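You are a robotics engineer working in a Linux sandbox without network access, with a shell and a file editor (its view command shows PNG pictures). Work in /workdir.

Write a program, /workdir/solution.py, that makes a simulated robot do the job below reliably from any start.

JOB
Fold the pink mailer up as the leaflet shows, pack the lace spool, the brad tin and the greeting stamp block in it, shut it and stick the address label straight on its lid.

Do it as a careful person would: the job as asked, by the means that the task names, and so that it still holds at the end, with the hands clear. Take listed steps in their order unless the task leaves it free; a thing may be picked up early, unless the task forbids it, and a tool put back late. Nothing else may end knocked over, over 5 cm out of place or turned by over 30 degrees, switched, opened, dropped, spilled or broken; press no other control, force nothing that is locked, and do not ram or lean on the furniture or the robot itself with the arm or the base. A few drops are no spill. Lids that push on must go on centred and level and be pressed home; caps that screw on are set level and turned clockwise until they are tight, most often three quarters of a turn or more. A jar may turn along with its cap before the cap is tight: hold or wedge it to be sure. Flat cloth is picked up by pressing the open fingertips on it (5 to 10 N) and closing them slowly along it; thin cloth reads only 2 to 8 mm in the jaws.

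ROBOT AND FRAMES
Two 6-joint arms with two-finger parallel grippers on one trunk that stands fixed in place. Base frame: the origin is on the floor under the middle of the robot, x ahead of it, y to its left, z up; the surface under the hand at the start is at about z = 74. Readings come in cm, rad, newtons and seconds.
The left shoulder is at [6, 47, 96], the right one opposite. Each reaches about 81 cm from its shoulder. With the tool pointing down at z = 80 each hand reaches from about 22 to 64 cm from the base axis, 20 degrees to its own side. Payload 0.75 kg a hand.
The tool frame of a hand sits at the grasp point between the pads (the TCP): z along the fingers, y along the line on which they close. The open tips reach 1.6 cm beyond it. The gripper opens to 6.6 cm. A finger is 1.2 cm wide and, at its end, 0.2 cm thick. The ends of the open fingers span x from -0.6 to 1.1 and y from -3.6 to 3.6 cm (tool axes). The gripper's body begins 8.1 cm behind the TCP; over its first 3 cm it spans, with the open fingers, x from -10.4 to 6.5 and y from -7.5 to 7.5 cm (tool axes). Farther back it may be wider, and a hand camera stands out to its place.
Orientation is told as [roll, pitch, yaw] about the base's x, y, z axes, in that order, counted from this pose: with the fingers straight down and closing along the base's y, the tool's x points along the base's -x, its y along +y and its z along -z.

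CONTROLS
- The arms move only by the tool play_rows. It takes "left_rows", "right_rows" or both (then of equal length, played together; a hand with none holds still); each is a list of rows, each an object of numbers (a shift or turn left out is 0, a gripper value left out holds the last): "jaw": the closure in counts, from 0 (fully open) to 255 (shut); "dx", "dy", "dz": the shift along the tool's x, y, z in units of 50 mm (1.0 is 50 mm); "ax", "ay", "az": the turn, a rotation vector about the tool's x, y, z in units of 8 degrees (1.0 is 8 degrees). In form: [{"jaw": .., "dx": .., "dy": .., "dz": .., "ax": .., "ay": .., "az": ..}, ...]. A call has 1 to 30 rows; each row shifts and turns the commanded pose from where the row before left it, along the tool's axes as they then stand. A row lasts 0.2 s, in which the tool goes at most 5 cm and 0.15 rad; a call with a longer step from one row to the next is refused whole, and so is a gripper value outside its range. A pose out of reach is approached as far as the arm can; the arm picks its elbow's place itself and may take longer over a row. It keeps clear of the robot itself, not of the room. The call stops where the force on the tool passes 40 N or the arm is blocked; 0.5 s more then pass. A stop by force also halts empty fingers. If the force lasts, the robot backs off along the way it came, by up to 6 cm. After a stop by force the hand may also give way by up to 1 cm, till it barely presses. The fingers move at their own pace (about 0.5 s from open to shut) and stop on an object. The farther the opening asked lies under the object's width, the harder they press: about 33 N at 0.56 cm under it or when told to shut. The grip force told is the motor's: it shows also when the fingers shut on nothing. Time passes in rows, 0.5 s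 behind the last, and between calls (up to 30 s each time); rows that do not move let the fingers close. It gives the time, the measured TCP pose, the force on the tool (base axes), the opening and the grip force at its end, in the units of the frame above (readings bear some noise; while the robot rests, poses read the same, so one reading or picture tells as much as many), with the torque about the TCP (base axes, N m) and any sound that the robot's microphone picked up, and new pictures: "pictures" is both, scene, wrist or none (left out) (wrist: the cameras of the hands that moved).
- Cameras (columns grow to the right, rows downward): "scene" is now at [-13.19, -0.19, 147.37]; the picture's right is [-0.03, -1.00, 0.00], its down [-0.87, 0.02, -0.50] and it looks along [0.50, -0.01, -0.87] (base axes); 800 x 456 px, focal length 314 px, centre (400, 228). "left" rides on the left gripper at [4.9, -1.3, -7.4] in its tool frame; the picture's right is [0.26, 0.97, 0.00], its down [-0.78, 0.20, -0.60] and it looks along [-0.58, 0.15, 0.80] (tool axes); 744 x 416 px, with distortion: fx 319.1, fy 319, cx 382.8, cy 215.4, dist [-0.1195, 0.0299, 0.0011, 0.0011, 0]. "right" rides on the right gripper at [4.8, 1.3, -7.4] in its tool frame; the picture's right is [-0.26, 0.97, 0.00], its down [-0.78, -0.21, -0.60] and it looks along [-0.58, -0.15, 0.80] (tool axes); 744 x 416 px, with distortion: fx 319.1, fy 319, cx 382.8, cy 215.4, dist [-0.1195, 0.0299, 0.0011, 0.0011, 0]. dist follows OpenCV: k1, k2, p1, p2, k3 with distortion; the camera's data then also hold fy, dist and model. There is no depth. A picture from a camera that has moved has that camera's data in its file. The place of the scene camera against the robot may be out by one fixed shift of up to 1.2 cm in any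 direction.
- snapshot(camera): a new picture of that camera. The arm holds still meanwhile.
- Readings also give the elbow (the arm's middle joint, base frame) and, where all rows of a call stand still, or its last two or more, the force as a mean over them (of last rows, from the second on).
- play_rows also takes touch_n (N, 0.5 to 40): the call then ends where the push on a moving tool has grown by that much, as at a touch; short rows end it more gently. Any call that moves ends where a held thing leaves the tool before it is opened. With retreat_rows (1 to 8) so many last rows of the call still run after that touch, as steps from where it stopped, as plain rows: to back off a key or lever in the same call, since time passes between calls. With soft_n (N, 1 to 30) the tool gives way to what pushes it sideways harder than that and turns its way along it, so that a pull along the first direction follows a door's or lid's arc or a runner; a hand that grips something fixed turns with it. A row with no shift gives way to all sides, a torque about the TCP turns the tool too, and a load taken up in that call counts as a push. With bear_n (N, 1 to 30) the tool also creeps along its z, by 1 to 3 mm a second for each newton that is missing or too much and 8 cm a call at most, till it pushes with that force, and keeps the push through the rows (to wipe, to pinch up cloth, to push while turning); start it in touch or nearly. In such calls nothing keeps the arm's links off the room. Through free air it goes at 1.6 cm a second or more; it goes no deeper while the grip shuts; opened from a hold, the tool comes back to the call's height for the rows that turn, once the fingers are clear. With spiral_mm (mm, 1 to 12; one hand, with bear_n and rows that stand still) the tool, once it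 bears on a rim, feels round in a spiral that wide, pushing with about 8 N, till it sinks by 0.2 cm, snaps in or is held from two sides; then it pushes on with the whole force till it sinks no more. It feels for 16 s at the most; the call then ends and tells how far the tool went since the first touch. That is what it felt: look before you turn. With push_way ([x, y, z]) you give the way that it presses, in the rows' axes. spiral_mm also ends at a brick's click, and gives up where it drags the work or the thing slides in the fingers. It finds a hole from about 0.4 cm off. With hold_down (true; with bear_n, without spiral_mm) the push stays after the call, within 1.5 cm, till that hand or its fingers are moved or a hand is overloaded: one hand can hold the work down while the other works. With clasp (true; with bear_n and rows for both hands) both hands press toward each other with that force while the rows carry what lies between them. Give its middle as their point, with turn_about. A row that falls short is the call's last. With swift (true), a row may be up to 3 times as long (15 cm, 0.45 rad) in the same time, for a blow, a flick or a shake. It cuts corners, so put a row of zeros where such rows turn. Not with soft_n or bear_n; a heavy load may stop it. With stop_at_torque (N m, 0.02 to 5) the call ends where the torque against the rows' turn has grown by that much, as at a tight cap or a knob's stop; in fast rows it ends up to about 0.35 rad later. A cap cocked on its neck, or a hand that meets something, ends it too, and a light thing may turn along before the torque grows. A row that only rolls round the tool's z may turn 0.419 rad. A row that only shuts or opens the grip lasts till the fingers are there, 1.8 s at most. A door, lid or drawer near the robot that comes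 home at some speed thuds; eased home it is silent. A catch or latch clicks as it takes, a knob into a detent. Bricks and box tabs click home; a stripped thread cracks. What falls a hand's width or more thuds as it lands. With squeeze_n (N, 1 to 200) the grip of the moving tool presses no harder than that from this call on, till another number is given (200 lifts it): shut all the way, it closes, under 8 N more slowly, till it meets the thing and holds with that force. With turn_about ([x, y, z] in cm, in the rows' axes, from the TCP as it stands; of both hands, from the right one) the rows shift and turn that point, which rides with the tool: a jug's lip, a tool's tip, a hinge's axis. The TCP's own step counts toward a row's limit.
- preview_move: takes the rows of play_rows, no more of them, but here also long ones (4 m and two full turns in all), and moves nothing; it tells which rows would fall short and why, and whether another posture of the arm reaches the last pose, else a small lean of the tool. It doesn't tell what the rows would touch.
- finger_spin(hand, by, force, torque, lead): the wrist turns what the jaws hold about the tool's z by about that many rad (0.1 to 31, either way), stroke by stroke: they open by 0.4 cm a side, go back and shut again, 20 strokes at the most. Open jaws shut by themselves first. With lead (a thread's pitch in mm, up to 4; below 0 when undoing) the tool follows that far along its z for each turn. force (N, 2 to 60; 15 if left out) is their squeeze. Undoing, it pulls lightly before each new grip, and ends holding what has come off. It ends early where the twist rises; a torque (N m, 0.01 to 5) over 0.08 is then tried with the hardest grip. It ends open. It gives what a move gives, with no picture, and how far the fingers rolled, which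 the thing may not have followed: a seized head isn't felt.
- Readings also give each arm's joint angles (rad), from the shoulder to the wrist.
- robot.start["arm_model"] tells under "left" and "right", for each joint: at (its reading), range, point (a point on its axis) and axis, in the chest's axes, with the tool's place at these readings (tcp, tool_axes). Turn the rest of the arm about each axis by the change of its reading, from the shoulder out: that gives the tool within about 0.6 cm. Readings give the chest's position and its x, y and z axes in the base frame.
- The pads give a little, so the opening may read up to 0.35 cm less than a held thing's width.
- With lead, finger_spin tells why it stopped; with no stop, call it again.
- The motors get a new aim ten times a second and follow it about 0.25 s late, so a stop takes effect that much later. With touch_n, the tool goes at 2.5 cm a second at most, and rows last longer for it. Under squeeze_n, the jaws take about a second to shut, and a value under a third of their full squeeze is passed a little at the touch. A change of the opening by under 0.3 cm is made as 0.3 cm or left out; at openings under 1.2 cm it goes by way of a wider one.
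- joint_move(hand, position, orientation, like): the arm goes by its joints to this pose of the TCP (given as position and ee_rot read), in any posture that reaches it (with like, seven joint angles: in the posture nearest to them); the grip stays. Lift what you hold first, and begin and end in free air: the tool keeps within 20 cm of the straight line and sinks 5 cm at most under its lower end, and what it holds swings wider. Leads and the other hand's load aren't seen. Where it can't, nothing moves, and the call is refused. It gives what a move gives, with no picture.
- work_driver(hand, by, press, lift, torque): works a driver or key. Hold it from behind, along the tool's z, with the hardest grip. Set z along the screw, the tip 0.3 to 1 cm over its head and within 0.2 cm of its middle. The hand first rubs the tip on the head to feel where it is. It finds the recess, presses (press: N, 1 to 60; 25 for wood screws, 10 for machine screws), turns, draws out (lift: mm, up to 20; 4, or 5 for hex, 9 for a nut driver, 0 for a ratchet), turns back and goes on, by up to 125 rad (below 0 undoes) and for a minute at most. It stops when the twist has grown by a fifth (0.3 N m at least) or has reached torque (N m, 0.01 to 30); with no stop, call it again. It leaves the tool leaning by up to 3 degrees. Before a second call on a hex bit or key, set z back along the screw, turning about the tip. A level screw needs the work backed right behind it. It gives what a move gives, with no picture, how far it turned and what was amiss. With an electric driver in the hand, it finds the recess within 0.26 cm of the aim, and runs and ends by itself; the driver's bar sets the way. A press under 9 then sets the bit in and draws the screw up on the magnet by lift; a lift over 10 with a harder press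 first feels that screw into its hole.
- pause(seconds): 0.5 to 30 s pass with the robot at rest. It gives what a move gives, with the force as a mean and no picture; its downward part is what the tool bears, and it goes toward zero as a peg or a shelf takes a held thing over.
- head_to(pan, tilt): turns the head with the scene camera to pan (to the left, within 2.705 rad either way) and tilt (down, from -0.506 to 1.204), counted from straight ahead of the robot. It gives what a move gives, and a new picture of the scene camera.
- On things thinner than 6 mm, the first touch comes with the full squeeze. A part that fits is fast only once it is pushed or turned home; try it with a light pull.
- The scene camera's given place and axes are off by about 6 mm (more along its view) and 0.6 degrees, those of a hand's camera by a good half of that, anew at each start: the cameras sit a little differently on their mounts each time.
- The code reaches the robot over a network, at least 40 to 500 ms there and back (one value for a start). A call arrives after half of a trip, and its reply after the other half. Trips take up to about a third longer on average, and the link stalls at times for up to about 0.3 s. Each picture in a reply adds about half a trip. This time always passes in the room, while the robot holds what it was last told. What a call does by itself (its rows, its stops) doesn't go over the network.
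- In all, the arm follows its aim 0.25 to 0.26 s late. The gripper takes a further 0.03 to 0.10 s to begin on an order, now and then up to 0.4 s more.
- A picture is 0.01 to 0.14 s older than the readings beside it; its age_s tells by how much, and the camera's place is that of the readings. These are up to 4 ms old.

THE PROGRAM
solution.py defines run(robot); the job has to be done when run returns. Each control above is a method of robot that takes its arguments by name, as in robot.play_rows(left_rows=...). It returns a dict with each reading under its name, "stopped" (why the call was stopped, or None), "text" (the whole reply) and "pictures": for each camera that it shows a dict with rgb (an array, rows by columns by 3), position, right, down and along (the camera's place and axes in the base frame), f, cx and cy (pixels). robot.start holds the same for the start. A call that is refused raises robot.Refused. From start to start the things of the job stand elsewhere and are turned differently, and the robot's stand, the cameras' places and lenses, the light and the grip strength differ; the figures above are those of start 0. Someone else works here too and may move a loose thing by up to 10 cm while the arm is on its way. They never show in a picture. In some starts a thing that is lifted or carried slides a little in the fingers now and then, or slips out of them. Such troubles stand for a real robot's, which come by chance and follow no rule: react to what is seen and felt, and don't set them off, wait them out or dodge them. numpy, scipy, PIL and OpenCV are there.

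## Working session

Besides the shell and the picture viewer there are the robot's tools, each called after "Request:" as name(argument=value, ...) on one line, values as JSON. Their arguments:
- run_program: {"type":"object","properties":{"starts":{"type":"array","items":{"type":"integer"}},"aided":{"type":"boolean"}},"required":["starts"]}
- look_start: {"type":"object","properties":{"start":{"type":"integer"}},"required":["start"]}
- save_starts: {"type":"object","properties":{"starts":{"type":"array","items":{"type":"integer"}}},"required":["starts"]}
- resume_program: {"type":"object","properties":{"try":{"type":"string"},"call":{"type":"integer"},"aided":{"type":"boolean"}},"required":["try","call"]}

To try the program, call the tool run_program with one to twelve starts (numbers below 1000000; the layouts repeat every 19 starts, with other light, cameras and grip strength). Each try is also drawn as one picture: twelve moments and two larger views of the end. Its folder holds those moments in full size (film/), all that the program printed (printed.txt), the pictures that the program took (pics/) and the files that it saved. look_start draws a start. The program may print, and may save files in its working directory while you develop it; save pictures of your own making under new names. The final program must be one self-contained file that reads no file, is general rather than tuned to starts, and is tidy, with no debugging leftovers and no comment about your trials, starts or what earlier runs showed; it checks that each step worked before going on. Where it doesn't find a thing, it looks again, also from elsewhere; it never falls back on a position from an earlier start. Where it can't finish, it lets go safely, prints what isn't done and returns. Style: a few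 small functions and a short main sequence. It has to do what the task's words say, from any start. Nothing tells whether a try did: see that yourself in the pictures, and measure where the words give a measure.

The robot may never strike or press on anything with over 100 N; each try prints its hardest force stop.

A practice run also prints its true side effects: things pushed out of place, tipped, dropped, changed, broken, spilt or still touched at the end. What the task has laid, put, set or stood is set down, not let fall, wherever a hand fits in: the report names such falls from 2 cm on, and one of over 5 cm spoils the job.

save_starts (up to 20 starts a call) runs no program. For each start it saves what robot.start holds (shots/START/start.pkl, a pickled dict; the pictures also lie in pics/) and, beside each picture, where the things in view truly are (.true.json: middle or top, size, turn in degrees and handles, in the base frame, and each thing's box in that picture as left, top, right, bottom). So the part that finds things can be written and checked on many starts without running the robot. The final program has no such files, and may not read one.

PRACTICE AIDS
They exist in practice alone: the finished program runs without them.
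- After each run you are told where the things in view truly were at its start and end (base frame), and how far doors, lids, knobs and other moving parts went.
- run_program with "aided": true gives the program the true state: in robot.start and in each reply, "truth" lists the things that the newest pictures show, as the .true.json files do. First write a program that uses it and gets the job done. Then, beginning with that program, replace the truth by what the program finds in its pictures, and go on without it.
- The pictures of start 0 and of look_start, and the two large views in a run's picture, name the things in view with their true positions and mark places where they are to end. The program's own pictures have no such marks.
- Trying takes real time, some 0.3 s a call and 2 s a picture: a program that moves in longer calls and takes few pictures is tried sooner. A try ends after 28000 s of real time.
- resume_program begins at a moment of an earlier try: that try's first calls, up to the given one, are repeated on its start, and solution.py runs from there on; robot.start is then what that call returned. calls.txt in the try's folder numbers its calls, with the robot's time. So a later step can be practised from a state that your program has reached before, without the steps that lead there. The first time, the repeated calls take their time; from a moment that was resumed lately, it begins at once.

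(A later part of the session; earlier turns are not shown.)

```bash
cd /workdir; cat src/e_fold.py src/e_pack.py
```

```text
# ---------------------------------------------------------------- folding

def slide(job, goal):
    """Slides the blank over the table to goal (x, y, yaw) under the fingertips of both hands."""
    start, flat = job.box.place, job.box.angles['right back ear'] + job.box.angles['left back ear'] < 10

    def at(hand, place, z=.3, force=0):
        aim = easy_aim(hand, Mailer(*place).frame(hand).point((11.5, 9, z) if flat else (13, 4, z)))
        return pushing(hand, aim, vec(0, 0, -force))
    for hand in HANDS:
        job.approach(hand, at(hand, start, 3))
    job.rig.both({hand: [at(hand, start), at(hand, start, force=8)] for hand in HANDS}, step=.5)
    job.rig.both({hand: [at(hand, start + (goal - start) * t, force=9) for t in np.linspace(.2, 1, 5)] for hand in HANDS}, step=1)
    for _ in range(3):
        lag = {hand: (at(hand, goal).p - arm.true_pose()[0])[:2] for hand, arm in job.rig.arms.items()}
        if max(np.hypot(*v) for v in lag.values()) < .4:
            break
        job.rig.both({hand: [shifted(arm.aim, *lag[hand].clip(-2, 2))] for hand, arm in job.rig.arms.items()}, step=.7)
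    here = {hand: Aim(*arm.true_pose(), 0) for hand, arm in job.rig.arms.items()}
    job.rig.both({hand: [aim, shifted(aim, z=2.5)] for hand, aim in here.items()})
    job.box.place = (start + 3 * goal) / 4


def pin(job, hand, u=7., y=2.8, lean=35, force=(0, 0, -16)):
    """Pins the blank to the table with the fingertips."""
    side = job.box.frame(hand)
    over, touch = (side.aim(tip, down(x=-lean, y=max(0, 4 * y - 16)), (-1, 0, 0), 0) for tip in ((u, max(y, -2.5), 2.5), (u, y, .4)))
    job.approach(hand, over)
    job.rig.move(hand, touch, pushing(hand, touch, side.axes @ force), step=.7)
    return touch


def unpin(job, hand):
    """Takes the load off the fingertips where they stand and lifts them."""
    here = Aim(*job.rig.arms[hand].true_pose(), job.rig.arms[hand].aim.gap)
    job.rig.move(hand, here, shifted(here, z=1), shifted(here, *vec(0, 0, 1) - 5 * here.R[:, 2]), step=1)


def let_go(job, hand, gap=None, rise=3.):
    """Opens the fingers, if asked, and draws them back along their length."""
    if gap is not None:
        job.rig.grip(hand, gap)
    job.rig.move(hand, drawn_back(job.rig.arms[hand].aim, rise))


def hook(job, hand, pivot, out, camera, tilt=(0, 0), gap=OPEN):
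    """Gives aims for the outer fingertip of a hand, by its distance from a crease and its height."""
    side, out = job.box.frame(hand), vec(*out, 0)

    def at(distance, z, lean=5):
        return side.aim(vec(*pivot, z) + distance * out, down(*(tilt - lean * out[:2])), camera, gap, finger=out)
    return at, side.axes @ -out


def pry(job, hand, crease, length, angle=55, force=7, pinned=None):
    """Lifts the edge of a flat panel with the friction of a fingertip, far enough for it to stay off the table."""
    at, inward = hook(job, hand, *crease)
    arm = job.rig.arms[hand]

    def astray(aim):
        p, R = arm.true_pose()
        tip = vec(.25, -np.sign(aim.R[:, 1] @ inward) * OPEN / 2, 1.6)
        return p + R @ tip - aim.p - aim.R @ tip
    job.travel(hand, at(length + 1, 2))
    job.rig.move(hand, at(length + 1, -.5), step=.7)
    table = astray(at(length + 1, 0))[2]
    job.rig.move(hand, at(length + 1, table - .2), pushing(hand, at(length - .4, table - .2), 6 * inward), step=.4)
    edge = astray(at(length, 0))
    arc = [pushing(hand, shifted(at(length * cos(a), length * sin(a)), *edge),
                   force * vec(*inward[:2] * cos(a), -sin(a)) + .3 * force * vec(*inward[:2] * sin(a), cos(a)) * min(1, a / 15))
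           for a in range(0, angle + 1, 3)]
    if pinned:
        brace = pushing(OTHER[hand], pinned, vec(0, 0, -20) - .5 * force * inward)
        require(job.rig.both({hand: arc[:1], OTHER[hand]: [brace]}, step=1.2), 'the hands do not brace the blank')
    job.rig.move(hand, *arc, step=.6)
    paths = {hand: [at(length + 1.5, length * sin(angle))]}
    if pinned:
        job.rig.both({**paths, OTHER[hand]: [pushing(OTHER[hand], pinned, vec(0, 0, -16))]})
    else:
        job.rig.move(hand, *paths[hand])


def fold_flat(job, hand, crease, length, angle, force, last=170, dwell=3, roll=.2):
    """Goes under an edge that stands at some angle and folds the panel right over; it springs back to about upright."""
    at, inward = hook(job, hand, *crease)
    radius = .72 * length

    def behind(a):
        if a < 90:
            return at(length * cos(a), max(.7, length * sin(a) + radius - length))
        return at(radius * cos(a), .4 + (radius - .4) * sin(a), 5 + roll * (a - 90))

    def against(a):
        return pushing(hand, behind(a), force * vec(*inward[:2] * sin(a), cos(a)))
    job.travel(hand, shifted(behind(angle), *-inward))
    job.rig.move(hand, behind(angle), *map(against, np.linspace(angle + 10, last - 20, 10)), step=.8)
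    job.rig.move(hand, against(last - 10), against(last), step=.15)
    job.rig.wait(dwell)
    job.rig.move(hand, *map(behind, range(last - 15, 89, -15)), at(1.5, radius), at(2.5, length + 2))


def sweep_front_ear(job, hand, last=120, dwell=3):
    """Sweeps a front ear round its upright crease, far enough for it to spring back to nearly square."""
    side = job.box.frame(hand)

    def at(angle, z=3.8, radius=3.7):
        return side.aim((EAR_X - .8 + radius * cos(angle), radius * sin(angle) - HALF_DEPTH, z), down(x=-20), (0, -1, 0), 0)

    def against(angle):
        return pushing(hand, at(angle), side.axes @ vec(-3.5 * sin(angle), 3.5 * cos(angle), 0))
    first = job.box.angles[hand + ' front ear'] - 50
    job.travel(hand, at(first))
    job.rig.move(hand, *map(against, np.linspace(first + 25, last, 14)), step=.8)
    job.rig.wait(dwell)
    job.rig.move(hand, *map(at, np.linspace(last - 20, 50, 4)), at(50, z=8))


def ear_grip(job, hand, wall, slant, gap=0):
    """The aim for fingers that hold a back ear at some slant, with the back wall at an angle."""
    ear = job.box.panel(hand + ' back ear', hand, {'back wall': wall, hand + ' back ear': 90})
    return ear.aim((EAR_X + 3.2, 9.2, 0), (-cos(slant), -sin(slant), 0), (-sin(slant), cos(slant), 0), gap)


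def swing_back_wall(job, hand, slant, first, last, lift=0, bear=0):
    """Turns the back wall by its ear from one angle to another, with forces along the way and downward."""
    def aim(a):
        force = job.box.frame().axes @ vec(0, -lift * sin(a + 42), lift * cos(a + 42) - bear)
        return pushing(hand, ear_grip(job, hand, a, slant), force)
    job.rig.move(hand, *map(aim, np.linspace(first, last, 10)), step=.8)


def crease_back_wall(job, hand):
    """Lifts the back wall by its ear as far as the hand can follow, and eases it back."""
    first = job.box.angles['back wall']
    job.travel(hand, ear_grip(job, hand, first, 20, 3.5))
    job.rig.grip(hand, 0)
    swing_back_wall(job, hand, 20, first, 63, lift=4)
    job.rig.wait(5)
    swing_back_wall(job, hand, 20, 58, 30)
    let_go(job, hand, 2.5, rise=5)


def raise_back_wall(job, hand):
    """Brings the creased back wall upright and goes on holding it by its ear, pressed onto the table."""
    first, other = job.box.angles['back wall'], OTHER[hand]
    job.travel(hand, drawn_back(ear_grip(job, hand, first, 52, 3), 5))
    job.rig.move(hand, ear_grip(job, hand, first, 52, 3))
    require(job.rig.grip(hand, 0) > .1, 'the fingers missed the ear')
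    swing_back_wall(job, hand, 52, first, 55, bear=5)
    unpin(job, other)
    job.park(other)
    swing_back_wall(job, hand, 52, 55, 78, bear=12)
    swing_back_wall(job, hand, 52, 79, 87, bear=4)


def trim_back_wall(job, hand):
    """Holds the back wall just short of upright, where the sides clear both the lid and the ears."""
    for _ in range(5):
        job.look()
        miss, floor = 88 - job.box.angles['back wall'], job.box.frame()
        if abs(miss) < 1:
            return
        job.rig.move(hand, turned(job.rig.arms[hand].aim, floor.point((0, HALF_DEPTH, 0)), floor.axes[:, 0], miss), step=.3)
    raise Failed('the back wall does not stay upright')


def tipped(job, hand, aim, angle):
    """An aim of the hand that holds the box, with the box tipped over its edge on that hand's side."""
    side = job.box.frame(hand)
    return turned(aim, side.point((HALF_WIDTH, 0, 0)), SIGN[hand] * side.axes[:, 1], angle)


def square_front_wall(job, hand):
    """Pushes the front wall in till its ears rest on the floor."""
    side = job.box.frame(hand)
    behind, against = (side.aim((3.5, y, 5), down(x=-20, y=15), (-1, -.3, 0), 0) for y in (-8.5, -6.15))
    job.travel(hand, behind)
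    job.rig.move(hand, pushing(hand, against, side.axes @ vec(0, 3, 0)), behind, step=.5)


def raise_side(job, hand):
    """Gets a finger behind the edge of a side, which the other hand lifts by tipping the box, and bends the side up."""
    side, holder = job.box.frame(hand), OTHER[hand]
    level = job.rig.arms[holder].aim

    def at(angle, tip, out=0., z=0.):
        edge = vec(2 * HALF_WIDTH * cos(tip) - HALF_WIDTH + SIDE * cos(angle), -1.5,
                   2 * HALF_WIDTH * sin(tip) + SIDE * sin(angle))
        return side.aim(edge + (out, 0, z - 2.5), down(x=-22), (1, 0, 0), 0)
    job.travel(hand, at(15, 15, 1.8, 5))
    job.rig.move(holder, *(tipped(job, holder, level, tip) for tip in (5, 10, 16)), step=.6)
    job.rig.move(hand, at(15, 15, 1.3, -2))
    job.rig.move(hand, at(25, 15, .1), at(35, 15), at(42, 15), step=.6)
    tips = np.linspace(14, 0, 10)
    job.rig.play({hand: [at(52 - 2 / 3 * tip, tip) for tip in tips],
                  holder: [tipped(job, holder, level, 1.07 * tip) for tip in tips]})
    job.rig.move(hand, *(at(angle, 0) for angle in range(55, 96, 5)), step=1)
    job.rig.move(hand, *(at(angle, 0) for angle in range(85, 40, -10)), at(45, 0, 2))


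def roll_side(job, hand):
    """Pushes a side upright, rolls its inner half over the ears and pinches that in till the tabs are in their slots."""
    side = job.box.frame(hand)

    def at(u, z, gap, lean=4, force=(0, 0, 0)):
        aim = side.aim((u, -.5, z), down(x=-lean, y=10), (0, 1, 0), gap, finger=(-1, 0, 0))
        return pushing(hand, aim, side.axes @ force)

    def rising(a, out=0.):
        return at(HALF_WIDTH + SIDE * cos(a) + .9 + out, SIDE * sin(a) - 2.8, np.interp(a, (45, 80), (0, OPEN)), force=(-2, 0, 0))

    def rolling(a):
        radius = np.interp(a, (0, 85, 160), (3.9, 3.4, 5.5))
        u, z = 9 - radius * sin(a) + .45 * min(0, cos(a)), 6.4 + radius * cos(a)
        gap = min(np.interp(a, (110, 135), (11.3, 9.6)) - u, OPEN)
        return at(u, z, gap, np.interp(a, (120, 160), (4, 0)), vec(-cos(min(a, 90)), 0, -1.1 * sin(min(a, 90))) * 19 / radius)
    first = job.box.angles[hand + ' outer wall'] - 5
    job.travel(hand, rising(first, 1.5))
    job.rig.move(hand, *map(rising, np.linspace(first + 6, 90, 7)), step=1)
    job.rig.move(hand, *map(rolling, range(5, 96, 10)), step=.8)
    job.rig.move(hand, *map(rolling, range(100, 161, 5)), step=.5)
    clicks = job.rig.clicks
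    for _ in range(4):
        job.rig.move(hand, at(8.3, 1.2, 1.4, lean=0), at(8.9, 1.2, 0, lean=0), step=.2)
        job.rig.move(hand, at(8.9, 1.4, 0, 0, (0, 0, -26)), step=.3)
        if job.rig.clicks > clicks:
            job.rig.move(hand, at(8.9, 1.4, 0, 0), step=.5)
        job.rig.grip(hand, 2)
        job.rig.move(hand, at(8, 1.4, 2, lean=0), step=.5)
        if job.rig.clicks > clicks:
            break
    top = side.aim((8.8, -1.5, 6.7), down(y=5), (0, 1, 0), 0)
    job.rig.move(hand, at(7.5, 8, 3, lean=0), shifted(top, z=1.3))
    job.rig.move(hand, top, pushing(hand, top, vec(0, 0, -14)), top, shifted(top, z=2), step=.4)
    return job.rig.clicks > clicks


def side_grip(box, hand, gap=0):
    return box.frame(hand).aim((EAR_X, -2.6, 3), down(), (0, 1, 0), gap)


def hold_side(job, hand):
    """Takes the box by a finished side."""
    job.approach(hand, side_grip(job.box, hand, 3))
    job.rig.grip(hand, 0)
    job.rig.move(hand, pushing(hand, side_grip(job.box, hand), vec(0, 0, -4)), step=.3)


def draw_box(job, hand):
    """Draws the box, by the side that a hand holds, to its working place."""
    job.rig.move(hand, side_grip(job.box, hand), side_grip(Mailer(*job.place), hand), step=.8)
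    job.box.place = job.place.copy()
    job.rig.move(hand, pushing(hand, side_grip(job.box, hand), vec(0, 0, -4)), step=.3)


SIDE = INNER_END + .25 - HALF_WIDTH
FRONT_EDGE = (-3.5, -HALF_DEPTH), (0, -1), (1, 0, 0)
FRONT_CREASE = (3.5, -HALF_DEPTH), (0, -1), (-1, 0, 0), (-35, 0)
EAR_EDGE = (EAR_X, 7.6), (1, 0), (0, -1, 0), (0, 5)
EAR_CREASE = (EAR_X, 8), (1, 0), (0, -1, 0), (-25, 0), 0


# ---------------------------------------------------------------- packing

Item = namedtuple('Item', 'size berth lean')
ITEMS = {'stamp block': Item((4.4, 2.4, 1.7), (0, -2.1), 5),
         'brad tin': Item((4, 4, 1.7), (3.5, 1.4), 19),
         'lace spool': Item((4.2, 4.2, 1.7), (-3.5, 1.4), 19)}
LABEL_SIZE = 6, 8.5
GRIP_HEIGHT = .45


def clearance(aim, blocks):
    """The distance between a hand and the nearest of some blocks (frame, middle, size)."""
    points = aim.p + np.vstack(hand_parts(aim.gap)) @ aim.R.T
    beyond = [abs(frame.local(points) - middle) - np.divide(size, 2) for frame, middle, size in blocks]
    return min((np.linalg.norm(np.maximum(b, 0), axis=1) + np.minimum(b.max(1), 0)).min() for b in beyond)


def obstacles(job, but):
    """The robot's deck, the feeder with its label, the mailer's panels, and the things to be packed."""
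    feeder = level(job.things['label'])
    return [(BASE, (-2, 0, 78), (40, 200, 10.6)), (feeder, (0, 4.05, -4), (12, 11.8, 8)), (feeder, (0, 0, 0), (*LABEL_SIZE, .4)),
            *((job.box.panel(name), (*(c.min(0) + c.max(0)) / 2, 0), (*np.ptp(c, axis=0), CARD))
              for name, c in CORNERS.items() if name != 'base'),
            *((level(job.things[name]), (0, 0, .85), ITEMS[name].size) for name in ITEMS if name != but and name in job.things)]


def item_grip(place, name, gap=0):
    return level(place).aim((0, 0, GRIP_HEIGHT), down(y=ITEMS[name].lean), (0, 1, 0), gap)


def best_grip(job, hand, name, like=None):
    """The way to take a thing that leaves the hand most room."""
    *place, yaw = job.things[name]
    width, depth, _ = ITEMS[name].size
    aims = [item_grip((*place, yaw + spin), name, width + 2) for spin in range(0, 360, 15 if depth == width else 180)]
    blocks, arm = obstacles(job, name), job.rig.arms[hand]
    aims = [aim for aim in aims if arm.joints(aim) is not None and arm.joints(shifted(aim, z=11)) is not None]
    require(aims, f'the {name} is out of reach')
    if like:
        return max(aims, key=lambda aim: np.trace(aim.R.T @ like.R))
    return max(aims, key=lambda aim: min(clearance(aim, blocks), 1.5) - .1 * abs(arm.joints(aim)[5]))


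def holds(job, hand, name):
    return abs(job.rig.arms[hand].gap - ITEMS[name].size[0] + .1) < .6


def pick(job, hand, name):
    """Looks at a thing once more from just above, takes it by its sides and lifts it."""
    aim = best_grip(job, hand, name)
    job.travel(hand, shifted(aim, z=7)._replace(gap=OPEN))
    if job.glance(hand, name, job.things[name], 2):
        aim = best_grip(job, hand, name, aim)
    job.rig.move(hand, shifted(aim, z=3), free=True)
    require(job.rig.move(hand, aim, step=.5, touch_n=25), f'the fingers do not get round the {name}')
    job.rig.grip(hand, 0, squeeze=15)
    require(holds(job, hand, name), f'the fingers missed the {name}')
    job.taken_from[hand] = job.rig.arms[hand].aim
    job.rig.move(hand, shifted(job.taken_from[hand], z=11))


def stow(job, hand, name):
    """Sets the thing in the hand down on its place in the box."""
    floor, width, berth = job.box.frame(), ITEMS[name].size[0], ITEMS[name].berth

    def at(x, y, z, gap=0):
        return item_grip((*floor.point((x, y, z)), job.box.place[2]), name, gap)
    gate = SIGN[hand] * 26, -2, 12
    job.travel(hand, at(*gate))
    if holds(job, hand, name):
        job.watch()
        job.rig.move(hand, at(*berth, 9), at(*berth, 1.2))
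        job.rig.move(hand, at(*berth, .1), step=.3)
    held = holds(job, hand, name)
    del job.taken_from[hand]
    job.rig.grip(hand, width + 1)
    job.rig.move(hand, raised(hand, job.rig.arms[hand].aim, 9), at(*gate, width + 1))
    require(held, f'the {name} has slipped from the fingers')
    job.things[name] = vec(*floor.point((*berth, CARD)), job.box.place[2])
```

```bash
cd /workdir; cat src/e_shut.py src/e_tag.py src/g_steps.py src/h_run.py; cat /tmp/c.sh /tmp/s.sh /tmp/b.sh; sh dev/mk3.sh 'steps(job)'
```

```text
# ---------------------------------------------------------------- shutting

def twist_tuck(job, hand):
    """Pinches the tuck flap from the side and twists it over."""
    def at(angle, gap=0, u=5.6):
        return job.box.panel('tuck flap', hand, {'tuck flap': angle}).aim((u, TUCK_Y + 3, 0), (-1, 0, 0), (0, 1, 0), gap)
    first = job.box.angles['tuck flap']
    job.travel(hand, at(first, 4, 13))
    job.rig.move(hand, at(first, 4))
    job.rig.grip(hand, 0)
    job.rig.move(hand, *map(at, np.linspace(first, 110, 12)))
    job.rig.wait(3)
    job.rig.move(hand, *map(at, range(100, 54, -15)))
    let_go(job, hand, 3, rise=9)


def pinch_wing(job, hand):
    """Rolls a wing of the upright lid over with the front finger and pinches it flat; it springs back to just over square."""
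    side, lid, name = job.box.frame(hand), job.box.panel('lid', hand), hand + ' lid wing'
    first = job.box.angles[name]

    def at(angle, push=0., out=0.):
        flap = job.box.panel(name, hand, {name: angle})
        tip = flap.point((WING_X + 4.1, 16.6, -.2 - out))
        gap = np.clip(lid.local(tip)[2] + max(0, 120 - angle) / 10, 0, OPEN)
        toward = flap.axes[:, 2] - lid.axes[:, 2] * min(0, cos(angle))
        return pushing(hand, side.aim(side.local(tip), down(x=-58), (1, 0, 0), gap, finger=(0, -1, 0)), push * toward)
    job.travel(hand, at(first, out=1.8))
    job.rig.move(hand, *(at(angle, 5) for angle in np.linspace(first + 10, 165, 16)), step=.6)
    job.rig.move(hand, at(180)._replace(gap=0))
    job.rig.wait(10)
    job.rig.move(hand, *map(at, range(165, 89, -15)), at(90, out=1.5))


def hold_front(job, hand):
    """Takes the box by its front wall and presses it on the table."""
    def at(gap):
        return job.box.frame(hand).aim((3.9, -HALF_DEPTH, 4.5), down(x=-40), (1, 0, 0), gap)
    job.approach(hand, at(3))
    job.rig.grip(hand, 0)
    job.rig.move(hand, pushing(hand, at(0), vec(0, 0, -12)), step=.3)


def close_lid(job, hand):
    """Takes the corner between lid and tuck flap between the fingers, guides the flap in and presses the lid home."""
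    side = job.box.frame(hand)

    def astride(lid, tuck, force=0.):
        lean, reach = max(0, lid - 34), np.interp(lid, (0, 34, 66), (4.3, 5, 4))
        front, back = 180 - tuck - lid + lean, lid - lean
        gap = min(OPEN, reach * (sin(front) + max(0, cos(front)) * np.tan(np.radians(back))) + .3 + max(0, 108 - tuck) / 9)
        flap = job.box.panel('tuck flap', hand, {'lid': lid, 'tuck flap': tuck})
        aim = side.aim(side.local(flap.point((1, TUCK_Y + reach, -.15))), down(x=lid / 6 - 20, y=lean), (1, 0, 0), gap, (0, -1, 0))
        return pushing(hand, aim, side.axes @ vec(0, lid / 250 * force, -force))

    def on_lid(angle, force):
        tip = side.local(job.box.panel('lid', hand, {'lid': angle}).point((1, TUCK_Y - 3.5, -.15)))
        return pushing(hand, side.aim(tip, down(x=-10, y=90 - angle), (1, 0, 0), OPEN, (0, 1, 0)), vec(0, 0, -force))
    start, first = min(job.box.angles['lid'], 56), job.box.angles['tuck flap']
    job.approach(hand, shifted(astride(start, first), z=1.5))
    job.rig.move(hand, *(astride(start, tuck, (tuck - first) / 8) for tuck in np.linspace(first, 117, 9)), step=.6)
    job.rig.move(hand, *(astride(lid, 121, 10) for lid in np.arange(start + 3, 67, 3)), step=.5)
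    job.rig.move(hand, *(on_lid(angle, 7) for angle in range(70, 91, 4)), on_lid(90, 18), step=.4)
    job.rig.wait(5)
    job.rig.move(hand, on_lid(90, 0), shifted(on_lid(90, 0), z=4), step=.5)


# ---------------------------------------------------------------- the label

BITE, PITCH, LID_TOP = 1.3, 42, 6.45


def label_grip(frame, gap=0, y=0, z=0):
    """The aim for fingers that hold the near end of a label by its faces."""
    return frame.aim((0, y + BITE - LABEL_SIZE[1] / 2, z), (0, cos(PITCH), -sin(PITCH)), (-1, 0, 0), gap)


def label_place(box):
    """Where the leaflet shows the label on the lid."""
    return level((*box.frame().point((2, 0, LID_TOP)), box.place[2]))


def take_label(job, hand):
    """Pinches the end that overhangs the feeder and peels the label off."""
    label = level(job.things['label'])
    job.travel(hand, drawn_back(label_grip(label, 3, z=.2), 3.5))
    job.rig.move(hand, label_grip(label, 3, z=.2), step=.6)
    job.rig.move(hand, *(label_grip(label, 3 - 3 * t, z=.2 + .6 * t) for t in np.linspace(.2, 1, 5)))
    job.rig.grip(hand, 0)
    peeled = label_grip(label, y=-1, z=2.5)
    job.rig.move(hand, peeled, raised(hand, peeled, 15), step=.5)
    require(not job.glance(hand, 'label', job.things['label'], 1), 'the label has stayed on the feeder')
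    job.taken_from[hand] = label_grip(label, z=.8)
    job.holding.add(hand)


def presser(job, x, y, z=0):
    return label_place(job.box).aim((x, y, z), down(x=-25, y=-10), (1, 0, 0), 0)


def press_label(job, hand, x, y):
    touch = presser(job, x, y)
    job.rig.move(hand, shifted(touch, z=1.5), touch, pushing(hand, touch, vec(0, 0, -7)), step=.6)


def see_label(job, hand, frame):
    """Where the label lies in a frame over the box (x, y, yaw), as a hand sees it from above."""
    for lean, camera in ((-15, 0), (0, 1, 0)), ((-18, -5), (1, 0, 0)):
        job.travel(hand, viewpoint(level((*frame.origin, job.box.place[2])), lean, camera, 14))
        seen = spot(job.view(hand), 'label', frame, 2.5)
        if seen is not None:
            return vec(*seen[:2], wrap(seen[2], 360))
    raise Failed('the label is not where it should be')


def lay_label(job, hand):
    """Sets the far end of the label on the lid, lowers the rest, and lets go while the other hand holds it down."""
    other, free, hang = OTHER[hand], LABEL_SIZE[1] - BITE, PITCH + 3
    lid = label_place(job.box)

    def at(angle, z=0., back=0., gap=0):
        radius = np.interp(angle, (8, hang), (free - .3, free))
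        return label_grip(lid, gap, free - radius * cos(angle) - back, radius * sin(angle) + z)
    job.travel(hand, at(hang, z=2))
    job.watch()
    middle = lid.point(vec(0, 1 - cos(hang), sin(hang)) * LABEL_SIZE[1] / 2 + (0, 0, 2))
    x, y, yaw = see_label(job, other, Frame(middle, lid.axes @ turn((-np.radians(hang), 0, 0))))
    job.note(vec(x, y, yaw))
    axes = lid.axes @ rot_z(-np.radians(yaw))
    lid = Frame(lid.origin - axes @ vec(x, 0, 0), axes)
    job.travel(other, presser(job, 7, 3, 6))
    job.rig.move(hand, at(hang, z=2), *map(at, np.linspace(hang, 8, 10)), step=.5)
    press_label(job, other, 0, 2.8)
    job.rig.grip(hand, 1)
    job.holding.clear()
    del job.taken_from[hand]
    job.rig.move(hand, at(8, .5, 3, 1), step=.5)
    job.rig.move(hand, at(8, 8, 3, 1))
    unpin(job, other)


def rub_label(job, hand):
    """Presses the label on all over."""
    for x, y in ((0, .5), (0, -2.7), (2, -3.2), (-2, -3.2), (-2, 0), (2, 0), (2, 3.2), (-2, 3.2)):
        press_label(job, hand, x, y)
        job.rig.move(hand, presser(job, x, y), presser(job, x, y, 1.5), step=.8)


# ---------------------------------------------------------------- the steps

def survey(job):
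    """Finds the blank, calibrates the arms by looking at it from many sides, and finds the label."""
    poses = (((11, 0, 12), (-20, -10), (1, .5, 0)), ((3, 4, 15), (-10, 10), (.4, 1, 0)), ((10, -9, 13), (-20, 20), (1, -1, 0)),
             ((10, -12, 22), (-25, 0), (0, -1, 0)), ((-2, -12, 14), (-10, 20), (-.7, -1, 0)),
             ((6, -4, 17), (-42, 0), (-1, -.3, 0)), ((14, 2, 13), (-35, -15), (0, -1, 0)))
    job.park(*HANDS)
    views = [job.view(hand) for hand in HANDS]
    blank = search_mailer(views, Mailer(*job.place - (7, 0, 0)), 16, range(-180, 180, 8))
    for hand in HANDS:
        for tip, lean, camera in poses:
            job.travel(hand, Mailer(*job.place).frame(hand).aim(tip, down(*lean), camera, OPEN))
            views.append(job.view(hand))
        job.park(hand)
    job.box = calibrate(list(job.rig.arms.values()), views, blank)
    require(sum(agreement([view], job.box) < .6 for view in views) < 3, 'the views of the blank do not agree')
    find(job, 'label')


def place_blank(job):
    """Slides the blank to where both hands can work on it, clear of the things on either side."""
    job.place[1] = np.clip(job.things['label'][1] - 34.5, -7.7, -5.8)
    for _ in range(6):
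        job.park(*HANDS)
        job.look()
        if job.in_place(.8):
            return
        slide(job, job.place)
    raise Failed('the blank does not slide into place')


def repin(job, hand, **where):
    """Parks the other hand and pins the blank at a new spot, after sliding it back if it has strayed. Gives the pinning aim."""
    job.park(OTHER[hand])
    if hand not in job.parked:
        unpin(job, hand)
    job.look()
    if not job.in_place(1.2):
        place_blank(job)
    touch = pin(job, hand, **where)
    job.look()
    return touch


def check(job, hand, name, least):
    """Takes the working hand away and sees that a crease keeps some angle."""
    job.park(hand)
    require(job.look()[name] > least, f'the {name} does not stay up')


def fold_front_wall(job):
    name = 'front wall'
    if job.look()[name] < 12:
        touch = repin(job, 'left', u=5, y=3)
        with job.folding(name, 25, 15):
            pry(job, 'right', FRONT_EDGE, WALL, 48, 15, touch)
        check(job, 'right', name, 12)
    repin(job, 'left', u=2, y=2.5, lean=33, force=(0, -4, -18))
    with job.folding(name, 95, 30), job.folding('left front ear', -35, 20), job.folding('right front ear', -35, 20):
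        fold_flat(job, 'right', FRONT_CREASE, WALL, job.box.angles[name], 6 + job.retries, 152, 20)
    check(job, 'right', name, 90 - job.retries)


def fold_front_ear(job, hand):
    name = hand + ' front ear'
    repin(job, OTHER[hand], u=1, y=-3, lean=25, force=(0, 0, -19))
    with job.folding(name, 80, 40), job.folding('front wall', 85, 8):
        sweep_front_ear(job, hand)
    check(job, hand, name, 65)


def fold_back_ear(job, hand):
    name = hand + ' back ear'
    repin(job, OTHER[hand], u=1.5, y=8, lean=25)
    if job.box.angles[name] < 12:
        with job.folding(name, 25, 15):
            pry(job, hand, EAR_EDGE, EAR, 55, 7 + 2 * job.retries)
        check(job, hand, name, 12)
    with job.folding(name, 87, 30):
        fold_flat(job, hand, EAR_CREASE, EAR, job.box.angles[name], 3 + job.retries, 150, roll=-.1)
    check(job, hand, name, 65)


def set_front_wall(job):
    repin(job, 'right', u=1.5, y=8, lean=25)
    with job.folding('front wall', 90, 6):
        square_front_wall(job, 'left')
    check(job, 'left', 'front wall', 87 - 3 * job.retries)
    unpin(job, 'right')
    job.park('right')


def fold_back_wall(job):
    name, job.height = 'back wall', 15
    if 'right' not in job.holding:
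        repin(job, 'left', u=2, y=1, lean=25, force=(0, 0, -19))
        if job.box.angles[name] < 20:
            with job.folding(name, 30, 15):
                crease_back_wall(job, 'right')
            check(job, 'right', name, 15)
        with job.folding(name, 85, 20):
            raise_back_wall(job, 'right')
        if job.look()[name] > 70:
            job.holding.add('right')
    require(job.holding, 'the back wall has slipped from the fingers')
    trim_back_wall(job, 'right')


def fold_side(job, hand, steady):
    """Raises a side and rolls it over the ears, while the other hand holds the box."""
    outer, top, inner = (f'{hand} {part}' for part in ('outer wall', 'wall top', 'inner wall'))
    steady()
    if job.box.angles[outer] < 25:
        with job.folding(outer, 42, 18):
            raise_side(job, hand)
        check(job, hand, outer, 25)
        steady()
    with job.folding(outer, 60, 20), job.folding(top, 30, 20), job.folding(inner, 30, 20):
        require(roll_side(job, hand), f'the tabs of the {hand} side have not clicked in')
    job.expect(90, 0, outer, top, inner, hand + ' front ear', hand + ' back ear', 'front wall')
    job.expect(90, 2, 'back wall')
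    job.park(hand)
    job.look()


def fold_left_side(job):
    fold_side(job, 'left', lambda: trim_back_wall(job, 'right'))


def fold_right_side(job):
    if 'left' not in job.holding:
        job.look()
        hold_side(job, 'left')
        job.holding.add('left')
    job.release('right', 7)
    job.look()
    if not job.in_place(1.5):
        draw_box(job, 'left')
    fold_side(job, 'right', job.look)


def place_box(job, leeway=2.):
    """Brings the folded box midway between the arms if it is not there, and parks both hands."""
    job.place = vec(38.5, 0, -90)
    for _ in range(4):
        job.park('right')
        job.look()
        if job.in_place(leeway) and not job.holding:
            return
        if 'left' not in job.holding:
            hold_side(job, 'left')
        draw_box(job, 'left')
        job.release('left', 7)
        job.lookout('right')
    raise Failed('the box does not come into place')


def pack(job, name):
    job.height = 13
    place_box(job)
    for other in ITEMS:
        if other == name or other not in job.things:
            find(job, other)
    pick(job, 'left', name)
    stow(job, 'left', name)


def fold_tuck_flap(job):
    job.height = 15
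    job.park(*HANDS)
    place_box(job)
    hold_front(job, 'left')
    job.look()
    job.height = 22
    with job.folding('tuck flap', 55, 25):
        twist_tuck(job, 'right')
    check(job, 'right', 'tuck flap', 35)


def fold_wing(job, hand):
    name, other = hand + ' lid wing', OTHER[hand]
    job.look()
    if other in job.parked:
        hold_front(job, other)
        job.look()
    with job.folding(name, 100, 40):
        pinch_wing(job, hand)
    let_go(job, hand, rise=6)
    job.release(other)
    check(job, hand, name, 88)


def shut_lid(job):
    job.look()
    with job.folding('lid', 80, 30), job.folding('tuck flap', 75, 15):
        close_lid(job, 'right')
    job.park('right')
    require(job.look()['lid'] > 85, 'the lid does not stay shut')
    job.expect(90, 0, 'tuck flap', 'left lid wing', 'right lid wing')


def stick_label(job):
    job.height = 15
    if not job.holding:
        find(job, 'label')
        take_label(job, 'left')
    job.park('right')
    job.look()
    lay_label(job, 'left')


def finish_label(job):
    job.park('left')
    job.look()
    rub_label(job, 'right')
    x, y, yaw = see_label(job, 'right', label_place(job.box))
    job.note(vec(x, y, yaw))
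    job.park('right')
    require(job.look()['lid'] > 85, 'the lid does not stay shut')
    require(abs(yaw) < 8, 'the label is not straight')


STEPS = [('finding the blank', survey), ('sliding it into place', place_blank), ('the front wall', fold_front_wall),
         ('the right front ear', fold_front_ear, 'right'), ('the right back ear', fold_back_ear, 'right'),
         ('the left front ear', fold_front_ear, 'left'), ('the left back ear', fold_back_ear, 'left'),
         ('squaring the front wall', set_front_wall), ('the back wall', fold_back_wall), ('the left side', fold_left_side),
         ('the right side', fold_right_side), *((f'packing the {name}', pack, name) for name in ITEMS),
         ('the tuck flap', fold_tuck_flap), ('the right wing', fold_wing, 'right'), ('the left wing', fold_wing, 'left'),
         ('shutting the lid', shut_lid), ('the label', stick_label), ('pressing the label on', finish_label)]


def carry_out(job, task, step, *arguments):
    """Tells whether a step worked within a few tries; after each failure the hands let go."""
    for job.retries in range(4):
        try:
            step(job, *arguments)
            return True
        except (Failed, job.rig.robot.Refused) as trouble:
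            print(f'{task}: {trouble}')
            job.withdraw()
    job.holding.clear()
    job.withdraw()
    return False


def run(robot):
    job = Job(robot)
    for done, step in enumerate(STEPS):
        if not carry_out(job, *step):
            print('Not done:', ', '.join(task for task, *_ in STEPS[done:]))
            return
    print('The mailer is folded, packed, shut and labelled.')
# compact summary: troubles, stops, big estimation errors, end state
cd /workdir; for d in "$@"; do echo "#### $d"; python3 - $d <<'P'
import sys,re,os
d=sys.argv[1];step='';lines=open(d+'/out.txt').read().split('\n');notes=[]
for l in lines:
    if l.startswith('=='): step=l.split()[1]; last=l
    elif l.startswith('!!') or 'Error' in l or l.startswith('  File'): print(f'[{step}@{n}]',l[:140])
    elif l.startswith('  note'): notes.append(l[7:])
    elif l[:1].isdigit():
        n=l.split()[0]
        if ('stopped' in l and 'held thing' not in l) or 'reach' in l: print(f'[{step}]',re.sub(r'stopped in row|the force on the tool passed its limit at','',l)[:170])
    elif ' look ' in l:
        m=re.search(r'a(\d\.\d+) \[([^\]]*)\]',l);e=[abs(float(x)) for x in m[2].split()]
        bad=[x for x in re.findall(r'(\w+)=(-?\d+)/(-?\d+)',l) if abs(int(x[1])-int(x[2]))>(2 if x[0]=='bw' else 20)]
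        if float(m[1])<.7 or (e[0]<20 and (max(e[:2])>.5 or e[2]>2 or bad)):
            key=(step,tuple(b[0] for b in bad))
            if key!=globals().get('lk'): print(f'[{step}]',l[:120])
            lk=key
print(last,notes)
P
done
# summary of a run: steps, looks, troubles
cd /workdir; for d in ${@:-$(ls -dt runs/*_start* | head -1)}; do echo $d; grep -E "^(==|!!|  |Trace|[A-Za-z]*Error)|stopped|reach" $d/out.txt | cut -c1-170; done
cd /workdir; d=$(ls -dt runs/*_start* | head -1); [ -n "$1" ] && d=runs/$1; echo $d; grep -v -E "^[0-9]+ (tr |travel.restate|[a-z_.]*wait).*\| *$" $d/out.txt | sed -E "s/ (spool|tin|block)\[[^]]*\]t[0-4]\b//g" | cut -c1-200 | tail -n ${2:-200}
```

Request:
run_program(starts=[22,23,37], aided=true)

```text
start 22: the program ran to its end; ended at 1149 s after 451 calls; force stops 0; side effects: none; picture: runs/083_start22/film.png
truly, at the start (base frame, cm): pink mailer middle [31.2, -2.5, 74.1], turned -92.0 degrees; lace spool middle [29.0, 38.9, 75.3], turned 93.0 degrees; pink mailer inside top [31.6, -2.5, 74.3], turned -92.0 degrees; brad tin middle [29.5, 29.5, 75.3], turned -87.0 degrees; greeting stamp block middle [34.2, 34.5, 75.3], turned -87.0 degrees; address label middle [41.0, 34.8, 82.0], turned -87.0 degrees; pink mailer left outer wall middle [31.6, 10.0, 74.1], turned to -0.0 degrees (shut 90.0, open 0.0); pink mailer left front ear middle [22.9, 9.3, 74.1], turned to -0.0 degrees (shut 90.0, open 0.0); pink mailer front wall middle [22.4, -2.2, 74.1], turned to 0.0 degrees (shut 90.0, open 0.0); pink mailer left wall top middle [31.7, 13.5, 74.1], turned to 0.0 degrees (shut 90.0, open 0.0); pink mailer left back ear middle [40.2, 8.8, 74.1], turned to 0.0 degrees (shut 90.0, open 0.0); pink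 mailer left inner wall middle [31.8, 16.9, 74.1], turned to 0.0 degrees (shut 90.0, open 0.0); pink mailer back wall middle [40.0, -2.7, 74.1], turned to -0.0 degrees (shut 90.0, open 0.0); pink mailer right front ear middle [22.2, -13.7, 74.1], turned to -0.0 degrees (shut 90.0, open 0.0); pink mailer right outer wall middle [30.9, -15.0, 74.1], turned to -0.0 degrees (shut 90.0, open 0.0); label feeder middle [45.1, 35.0, 78.2], turned -87.0 degrees
truly, at the end (base frame, cm): pink mailer middle [37.3, -0.2, 74.1], turned -89.0 degrees; address label middle [37.4, -2.1, 80.4], turned -89.0 degrees; pink mailer right wall top middle [37.4, -9.2, 80.5], turned to 86.8 degrees (shut 90.0, open 0.0); pink mailer left wall top middle [37.1, 8.9, 80.5], turned to 83.8 degrees (shut 90.0, open 0.0); pink mailer right outer wall middle [37.4, -9.5, 77.3], turned to 89.6 degrees (shut 90.0, open 0.0); label feeder middle [45.2, 35.0, 78.2], turned -87.0 degrees; pink mailer right inner wall middle [37.4, -8.8, 77.4], turned to 92.6 degrees (shut 90.0, open 0.0); pink mailer right lid wing middle [37.5, -7.8, 77.9], turned to 102.8 degrees (shut 90.0, open 0.0); pink mailer left outer wall middle [37.1, 9.2, 77.3], turned to 89.6 degrees (shut 90.0, open 0.0); pink mailer left inner wall middle [37.1, 8.5, 77.4], turned to 95.5 degrees (shut 90.0, open 0.0); pink mailer left lid wing middle [37.3, 7.5, 78.0], turned to 102.9 degrees (shut 90.0, open 0.0); pink t-shirt middle [45.9, -35.6, 77.1], its own corners (two of the hem, then the upper outer ends) [[43.4, -38.3, 74.1], [44.4, -32.4, 74.1], [42.6, -24.3, 75.0], [50.4, -40.0, 74.1]], the middle of its top edge [47.5, -33.2, 79.8], 19% lying open; brown project board middle [39.1, 34.7, 74.2], turned -87.0 degrees;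 pink mailer lid middle [37.3, -0.2, 80.2], turned to 91.5 degrees (shut 90.0, open 0.0); pink mailer back wall middle [42.9, -0.1, 77.3], turned to 90.9 degrees (shut 90.0, open 0.0); pink mailer tuck flap middle [31.9, -0.2, 77.2], turned to 88.1 degrees (shut 90.0, open 0.0)
truly, parts that move: pink mailer left outer wall turns from 90 (shut) to 0 (open) degrees: -0 at the start, -0 to 90.4 on the way, 89.6 at the end; pink mailer left front ear turns from 90 (shut) to 0 (open) degrees: -0 at the start, -54.5 to 150.3 on the way, 89.5 at the end; pink mailer front wall turns from 90 (shut) to 0 (open) degrees: 0 at the start, 0 to 153.7 on the way, 89.4 at the end; pink mailer left wall top turns from 90 (shut) to 0 (open) degrees: 0 at the start, 0 to 98.2 on the way, 83.8 at the end; pink mailer left back ear turns from 90 (shut) to 0 (open) degrees: 0 at the start, 0 to 154.3 on the way, 89.5 at the end; pink mailer left inner wall turns from 90 (shut) to 0 (open) degrees: 0 at the start, 0 to 110.5 on the way, 95.5 at the end; pink mailer back wall turns from 90 (shut) to 0 (open) degrees: -0 at the start, -0 to 91.2 on the way, 90.9 at the end; pink mailer right front ear turns from 90 (shut) to 0 (open) degrees: -0 at the start, -54.5 to 148.5 on the way, 89.5 at the end

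start 23: the program ran to its end; ended at 1089 s after 477 calls; force stops 1, the hardest at 54 N; side effects: none; picture: runs/083_start23/film.png
truly, at the start (base frame, cm): pink mailer middle [31.7, -9.6, 74.1], turned -78.0 degrees; lace spool middle [23.6, 29.9, 75.3], turned 92.0 degrees; pink mailer inside top [32.1, -9.5, 74.3], turned -78.0 degrees; brad tin middle [23.9, 20.5, 75.3], turned -88.0 degrees; greeting stamp block middle [28.7, 25.4, 75.3], turned -88.0 degrees; address label middle [35.6, 25.7, 82.0], turned -88.0 degrees; label feeder middle [39.6, 25.8, 78.2], turned -88.0 degrees; pink mailer left back ear middle [37.8, 3.5, 74.1], turned to 0.0 degrees (shut 90.0, open 0.0); pink mailer left outer wall middle [29.1, 2.7, 74.1], turned to -0.0 degrees (shut 90.0, open 0.0); pink mailer left wall top middle [28.4, 6.1, 74.1], turned to 0.0 degrees (shut 90.0, open 0.0); pink mailer back wall middle [40.3, -7.8, 74.1], turned to -0.0 degrees (shut 90.0, open 0.0); pink mailer left inner wall middle [27.7, 9.4, 74.1], turned to 0.0 degrees (shut 90.0, open 0.0); brown project board middle [33.5, 25.6, 74.2], turned -88.0 degrees; pink mailer left lid wing middle [46.7, 4.3, 74.1], turned to 0.0 degrees (shut 90.0, open 0.0); brick chimney middle [40.5, 36.5, 75.7], turned -82.0 degrees; pink mailer left front ear middle [20.9, -0.1, 74.1], turned to -0.0 degrees (shut 90.0, open 0.0)
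truly, at the end (base frame, cm): address label middle [36.6, -2.0, 80.4], turned -91.0 degrees; label feeder middle [39.6, 25.8, 78.2], turned -88.0 degrees; pink mailer right wall top middle [36.3, -9.2, 80.5], turned to 90.4 degrees (shut 90.0, open 0.0); pink mailer left wall top middle [36.8, 8.9, 80.5], turned to 85.0 degrees (shut 90.0, open 0.0); brown project board middle [33.5, 25.6, 74.2], turned -88.0 degrees; pink mailer right outer wall middle [36.3, -9.5, 77.3], turned to 89.6 degrees (shut 90.0, open 0.0); pink mailer right inner wall middle [36.3, -8.8, 77.3], turned to 89.0 degrees (shut 90.0, open 0.0); pink mailer left outer wall middle [36.8, 9.2, 77.3], turned to 89.6 degrees (shut 90.0, open 0.0); pink mailer right lid wing middle [36.5, -7.8, 77.9], turned to 102.8 degrees (shut 90.0, open 0.0); pink mailer left inner wall middle [36.8, 8.5, 77.4], turned to 94.3 degrees (shut 90.0, open 0.0); pink mailer left lid wing middle [36.9, 7.5, 78.0], turned to 102.8 degrees (shut 90.0, open 0.0); brick chimney middle [40.5, 36.5, 75.7], turned -82.0 degrees; little street lamp middle [47.0, 38.0, 77.8], turned 90.0 degrees; pink mailer lid middle [36.6, -0.1, 80.2], turned to 91.5 degrees (shut 90.0, open 0.0); pink mailer back wall middle [42.2, -0.3, 77.3], turned to 90.9 degrees (shut 90.0, open 0.0); pink t-shirt middle [40.8, -45.4, 77.3], its own corners (two of the hem, then the upper outer ends) [[38.4, -48.3, 74.1], [39.5, -42.4, 74.1], [37.8, -36.5, 74.1], [45.4, -50.0, 74.1]], the middle of its top edge [42.2, -42.7, 80.0], 19% lying open
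truly, parts that move: pink mailer left back ear turns from 90 (shut) to 0 (open) degrees: 0 at the start, 0 to 152.6 on the way, 89.5 at the end; pink mailer left outer wall turns from 90 (shut) to 0 (open) degrees: -0 at the start, -0 to 90.4 on the way, 89.6 at the end; pink mailer left wall top turns from 90 (shut) to 0 (open) degrees: 0 at the start, 0 to 98.2 on the way, 85 at the end; pink mailer back wall turns from 90 (shut) to 0 (open) degrees: -0 at the start, -0 to 91.2 on the way, 90.9 at the end; pink mailer left inner wall turns from 90 (shut) to 0 (open) degrees: 0 at the start, 0 to 109.6 on the way, 94.3 at the end; pink mailer left lid wing turns from 90 (shut) to 0 (open) degrees: 0 at the start, 0 to 172 on the way, 102.8 at the end; pink mailer left front ear turns from 90 (shut) to 0 (open) degrees: -0 at the start, -60.9 to 152.2 on the way, 89.5 at the end; pink mailer lid turns from 90 (shut) to 0 (open) degrees: -0 at the start, -0.9 to 91.5 on the way, 91.5 at the end

start 37: the program ran to its end; ended at 1162 s after 527 calls; force stops 1, the hardest at 40 N; side effects: none; picture: runs/083_start37/film.png
truly, at the start (base frame, cm): pink mailer middle [26.2, -3.9, 74.1], turned -86.0 degrees; lace spool middle [50.2, 24.0, 75.3], turned -96.0 degrees; pink mailer inside top [26.6, -3.9, 74.3], turned -86.0 degrees; brad tin middle [51.1, 33.3, 75.3], turned 84.0 degrees; greeting stamp block middle [45.7, 29.2, 75.3], turned 84.0 degrees; address label middle [38.8, 29.8, 82.0], turned 84.0 degrees; pink mailer back wall middle [35.0, -3.4, 74.1], turned to -0.0 degrees (shut 90.0, open 0.0); pink mailer left outer wall middle [25.4, 8.5, 74.1], turned to -0.0 degrees (shut 90.0, open 0.0); pink mailer left back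 ear middle [34.1, 8.1, 74.1], turned to 0.0 degrees (shut 90.0, open 0.0); pink mailer left wall top middle [25.2, 12.0, 74.1], turned to 0.0 degrees (shut 90.0, open 0.0); pink mailer front wall middle [17.5, -4.5, 74.1], turned to 0.0 degrees (shut 90.0, open 0.0); label feeder middle [34.8, 30.2, 78.2], turned 84.0 degrees; pink mailer lid middle [43.6, -2.8, 74.1], turned to -0.0 degrees (shut 90.0, open 0.0); pink mailer left inner wall middle [25.0, 15.4, 74.1], turned to 0.0 degrees (shut 90.0, open 0.0); pink mailer left lid wing middle [43.0, 7.7, 74.1], turned to 0.0 degrees (shut 90.0, open 0.0); pink mailer right back ear middle [35.6, -14.9, 74.1], turned to 0.0 degrees (shut 90.0, open 0.0)
truly, at the end (base frame, cm): address label middle [37.4, -1.4, 80.4], turned -90.0 degrees; label feeder middle [34.9, 30.1, 78.2], turned 84.0 degrees; pink mailer right wall top middle [37.1, -8.6, 80.5], turned to 80.6 degrees (shut 90.0, open 0.0); pink mailer left wall top middle [37.3, 9.4, 80.5], turned to 82.6 degrees (shut 90.0, open 0.0); brown project board middle [40.9, 29.5, 74.2], turned 84.0 degrees; pink mailer right outer wall middle [37.1, -9.0, 77.3], turned to 89.6 degrees (shut 90.0, open 0.0); pink mailer left outer wall middle [37.3, 9.7, 77.3], turned to 89.6 degrees (shut 90.0, open 0.0); pink mailer right inner wall middle [37.1, -8.3, 77.5], turned to 98.6 degrees (shut 90.0, open 0.0); pink mailer right lid wing middle [37.2, -7.3, 77.9], turned to 102.8 degrees (shut 90.0, open 0.0); pink mailer left inner wall middle [37.3, 9.0, 77.4], turned to 96.7 degrees (shut 90.0, open 0.0); pink mailer left lid wing middle [37.4, 8.1, 78.0], turned to 102.9 degrees (shut 90.0, open 0.0); pink t-shirt middle [45.8, -40.4, 77.3], its own corners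 (two of the hem, then the upper outer ends) [[43.4, -43.3, 74.1], [44.4, -37.4, 74.1], [42.8, -31.5, 74.1], [50.4, -45.0, 74.1]], the middle of its top edge [47.2, -37.7, 80.0], 19% lying open; pink mailer lid middle [37.2, 0.4, 80.2], turned to 91.5 degrees (shut 90.0, open 0.0); brick chimney middle [45.5, 41.5, 75.7], turned -82.0 degrees; pink mailer back wall middle [42.8, 0.3, 77.3], turned to 90.9 degrees (shut 90.0, open 0.0); pink mailer front wall middle [31.5, 0.4, 77.3], turned to 89.4 degrees (shut 90.0, open 0.0)
truly, parts that move: pink mailer back wall turns from 90 (shut) to 0 (open) degrees: -0 at the start, -0 to 91.2 on the way, 90.9 at the end; pink mailer left outer wall turns from 90 (shut) to 0 (open) degrees: -0 at the start, -0 to 90.3 on the way, 89.6 at the end; pink mailer left back ear turns from 90 (shut) to 0 (open) degrees: 0 at the start, 0 to 154.9 on the way, 89.5 at the end; pink mailer left wall top turns from 90 (shut) to 0 (open) degrees: 0 at the start, 0 to 98.1 on the way, 82.6 at the end; pink mailer front wall turns from 90 (shut) to 0 (open) degrees: 0 at the start, 0 to 154.9 on the way, 89.4 at the end; pink mailer lid turns from 90 (shut) to 0 (open) degrees: -0 at the start, -0.4 to 91.5 on the way, 91.5 at the end; pink mailer left inner wall turns from 90 (shut) to 0 (open) degrees: 0 at the start, 0 to 109.2 on the way, 96.7 at the end; pink mailer left lid wing turns from 90 (shut) to 0 (open) degrees: 0 at the start, 0 to 172 on the way, 102.9 at the end
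finding the blank: the views of the blank do not agree
the back wall: a place is out of reach
```

```bash
cd /workdir; sh /tmp/c.sh runs/083_start*
```

```text
#### runs/083_start22
[9]   213 look l a0.87 [-0.2 -0.1 0.5] low=45/90
[16]   373 look l a0.84 [0 0.1 2.1] 
== end at call 451 ['[-0.08 -0.04  0.  ]', '[-0.08  0.32  1.  ]']
#### runs/083_start23
[9]   239 look l a0.94 [-0.2 0 0.4] low=44/90
[9] 247 roll_side.grip l [9.4 -0.7 0.4] e[-1.3 1 2.5] F[-1 0 2] w2.0 | lwt=77 liw=102  1 (left hand):  54 N (th
== end at call 477 ['[ 0.   -0.04  0.  ]', '[0.08 0.32 1.5 ]']
#### runs/083_start37
[0@38] !! finding the blank: the views of the blank do not agree
[8@230] !! the back wall: a place is out of reach
[8]   242 look lr a0.83 [-0.9 -0.3 -1] fw=101/88 bw=0/25 lfe=92/83
[9]   283 look l a0.90 [-0.5 -0.5 -0.4] low=45/89 rbe=99/91
[10] 334 roll_side.grip r [9.5 -0.9 0.3] e[-0.8 0.9 1.2] F[0 0 4] w2.0 | riw=103 rwt=77  1 (right hand):  40 N (t
[17]   480 look lr a0.76 [-0.4 -0.4 -0.9] bw=88/91 l=157/91 tf=81/88 rwt=90/81 riw=90/99 rlw=112/103
[18]   492 look r a0.90 [-0.4 -0.3 -0.9] bw=88/91 l=132/91 llw=90/103 rwt=90/81 riw=90/99 rlw=90/103
[18]   495 look r a0.82 [-0.3 -0.4 -0.5] bw=89/91 l=125/91 llw=90/103 rwt=90/81 riw=90/99 rlw=90/103
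[19]   506 look l a0.93 [-0.4 -0.4 -0.7] bw=88/91 l=130/91 llw=90/103 rwt=90/81 riw=90/99 rlw=90/103
== end at call 527 ['[-0.2  0.  -0.5]', '[-0.28  0.48  1.5 ]']
```

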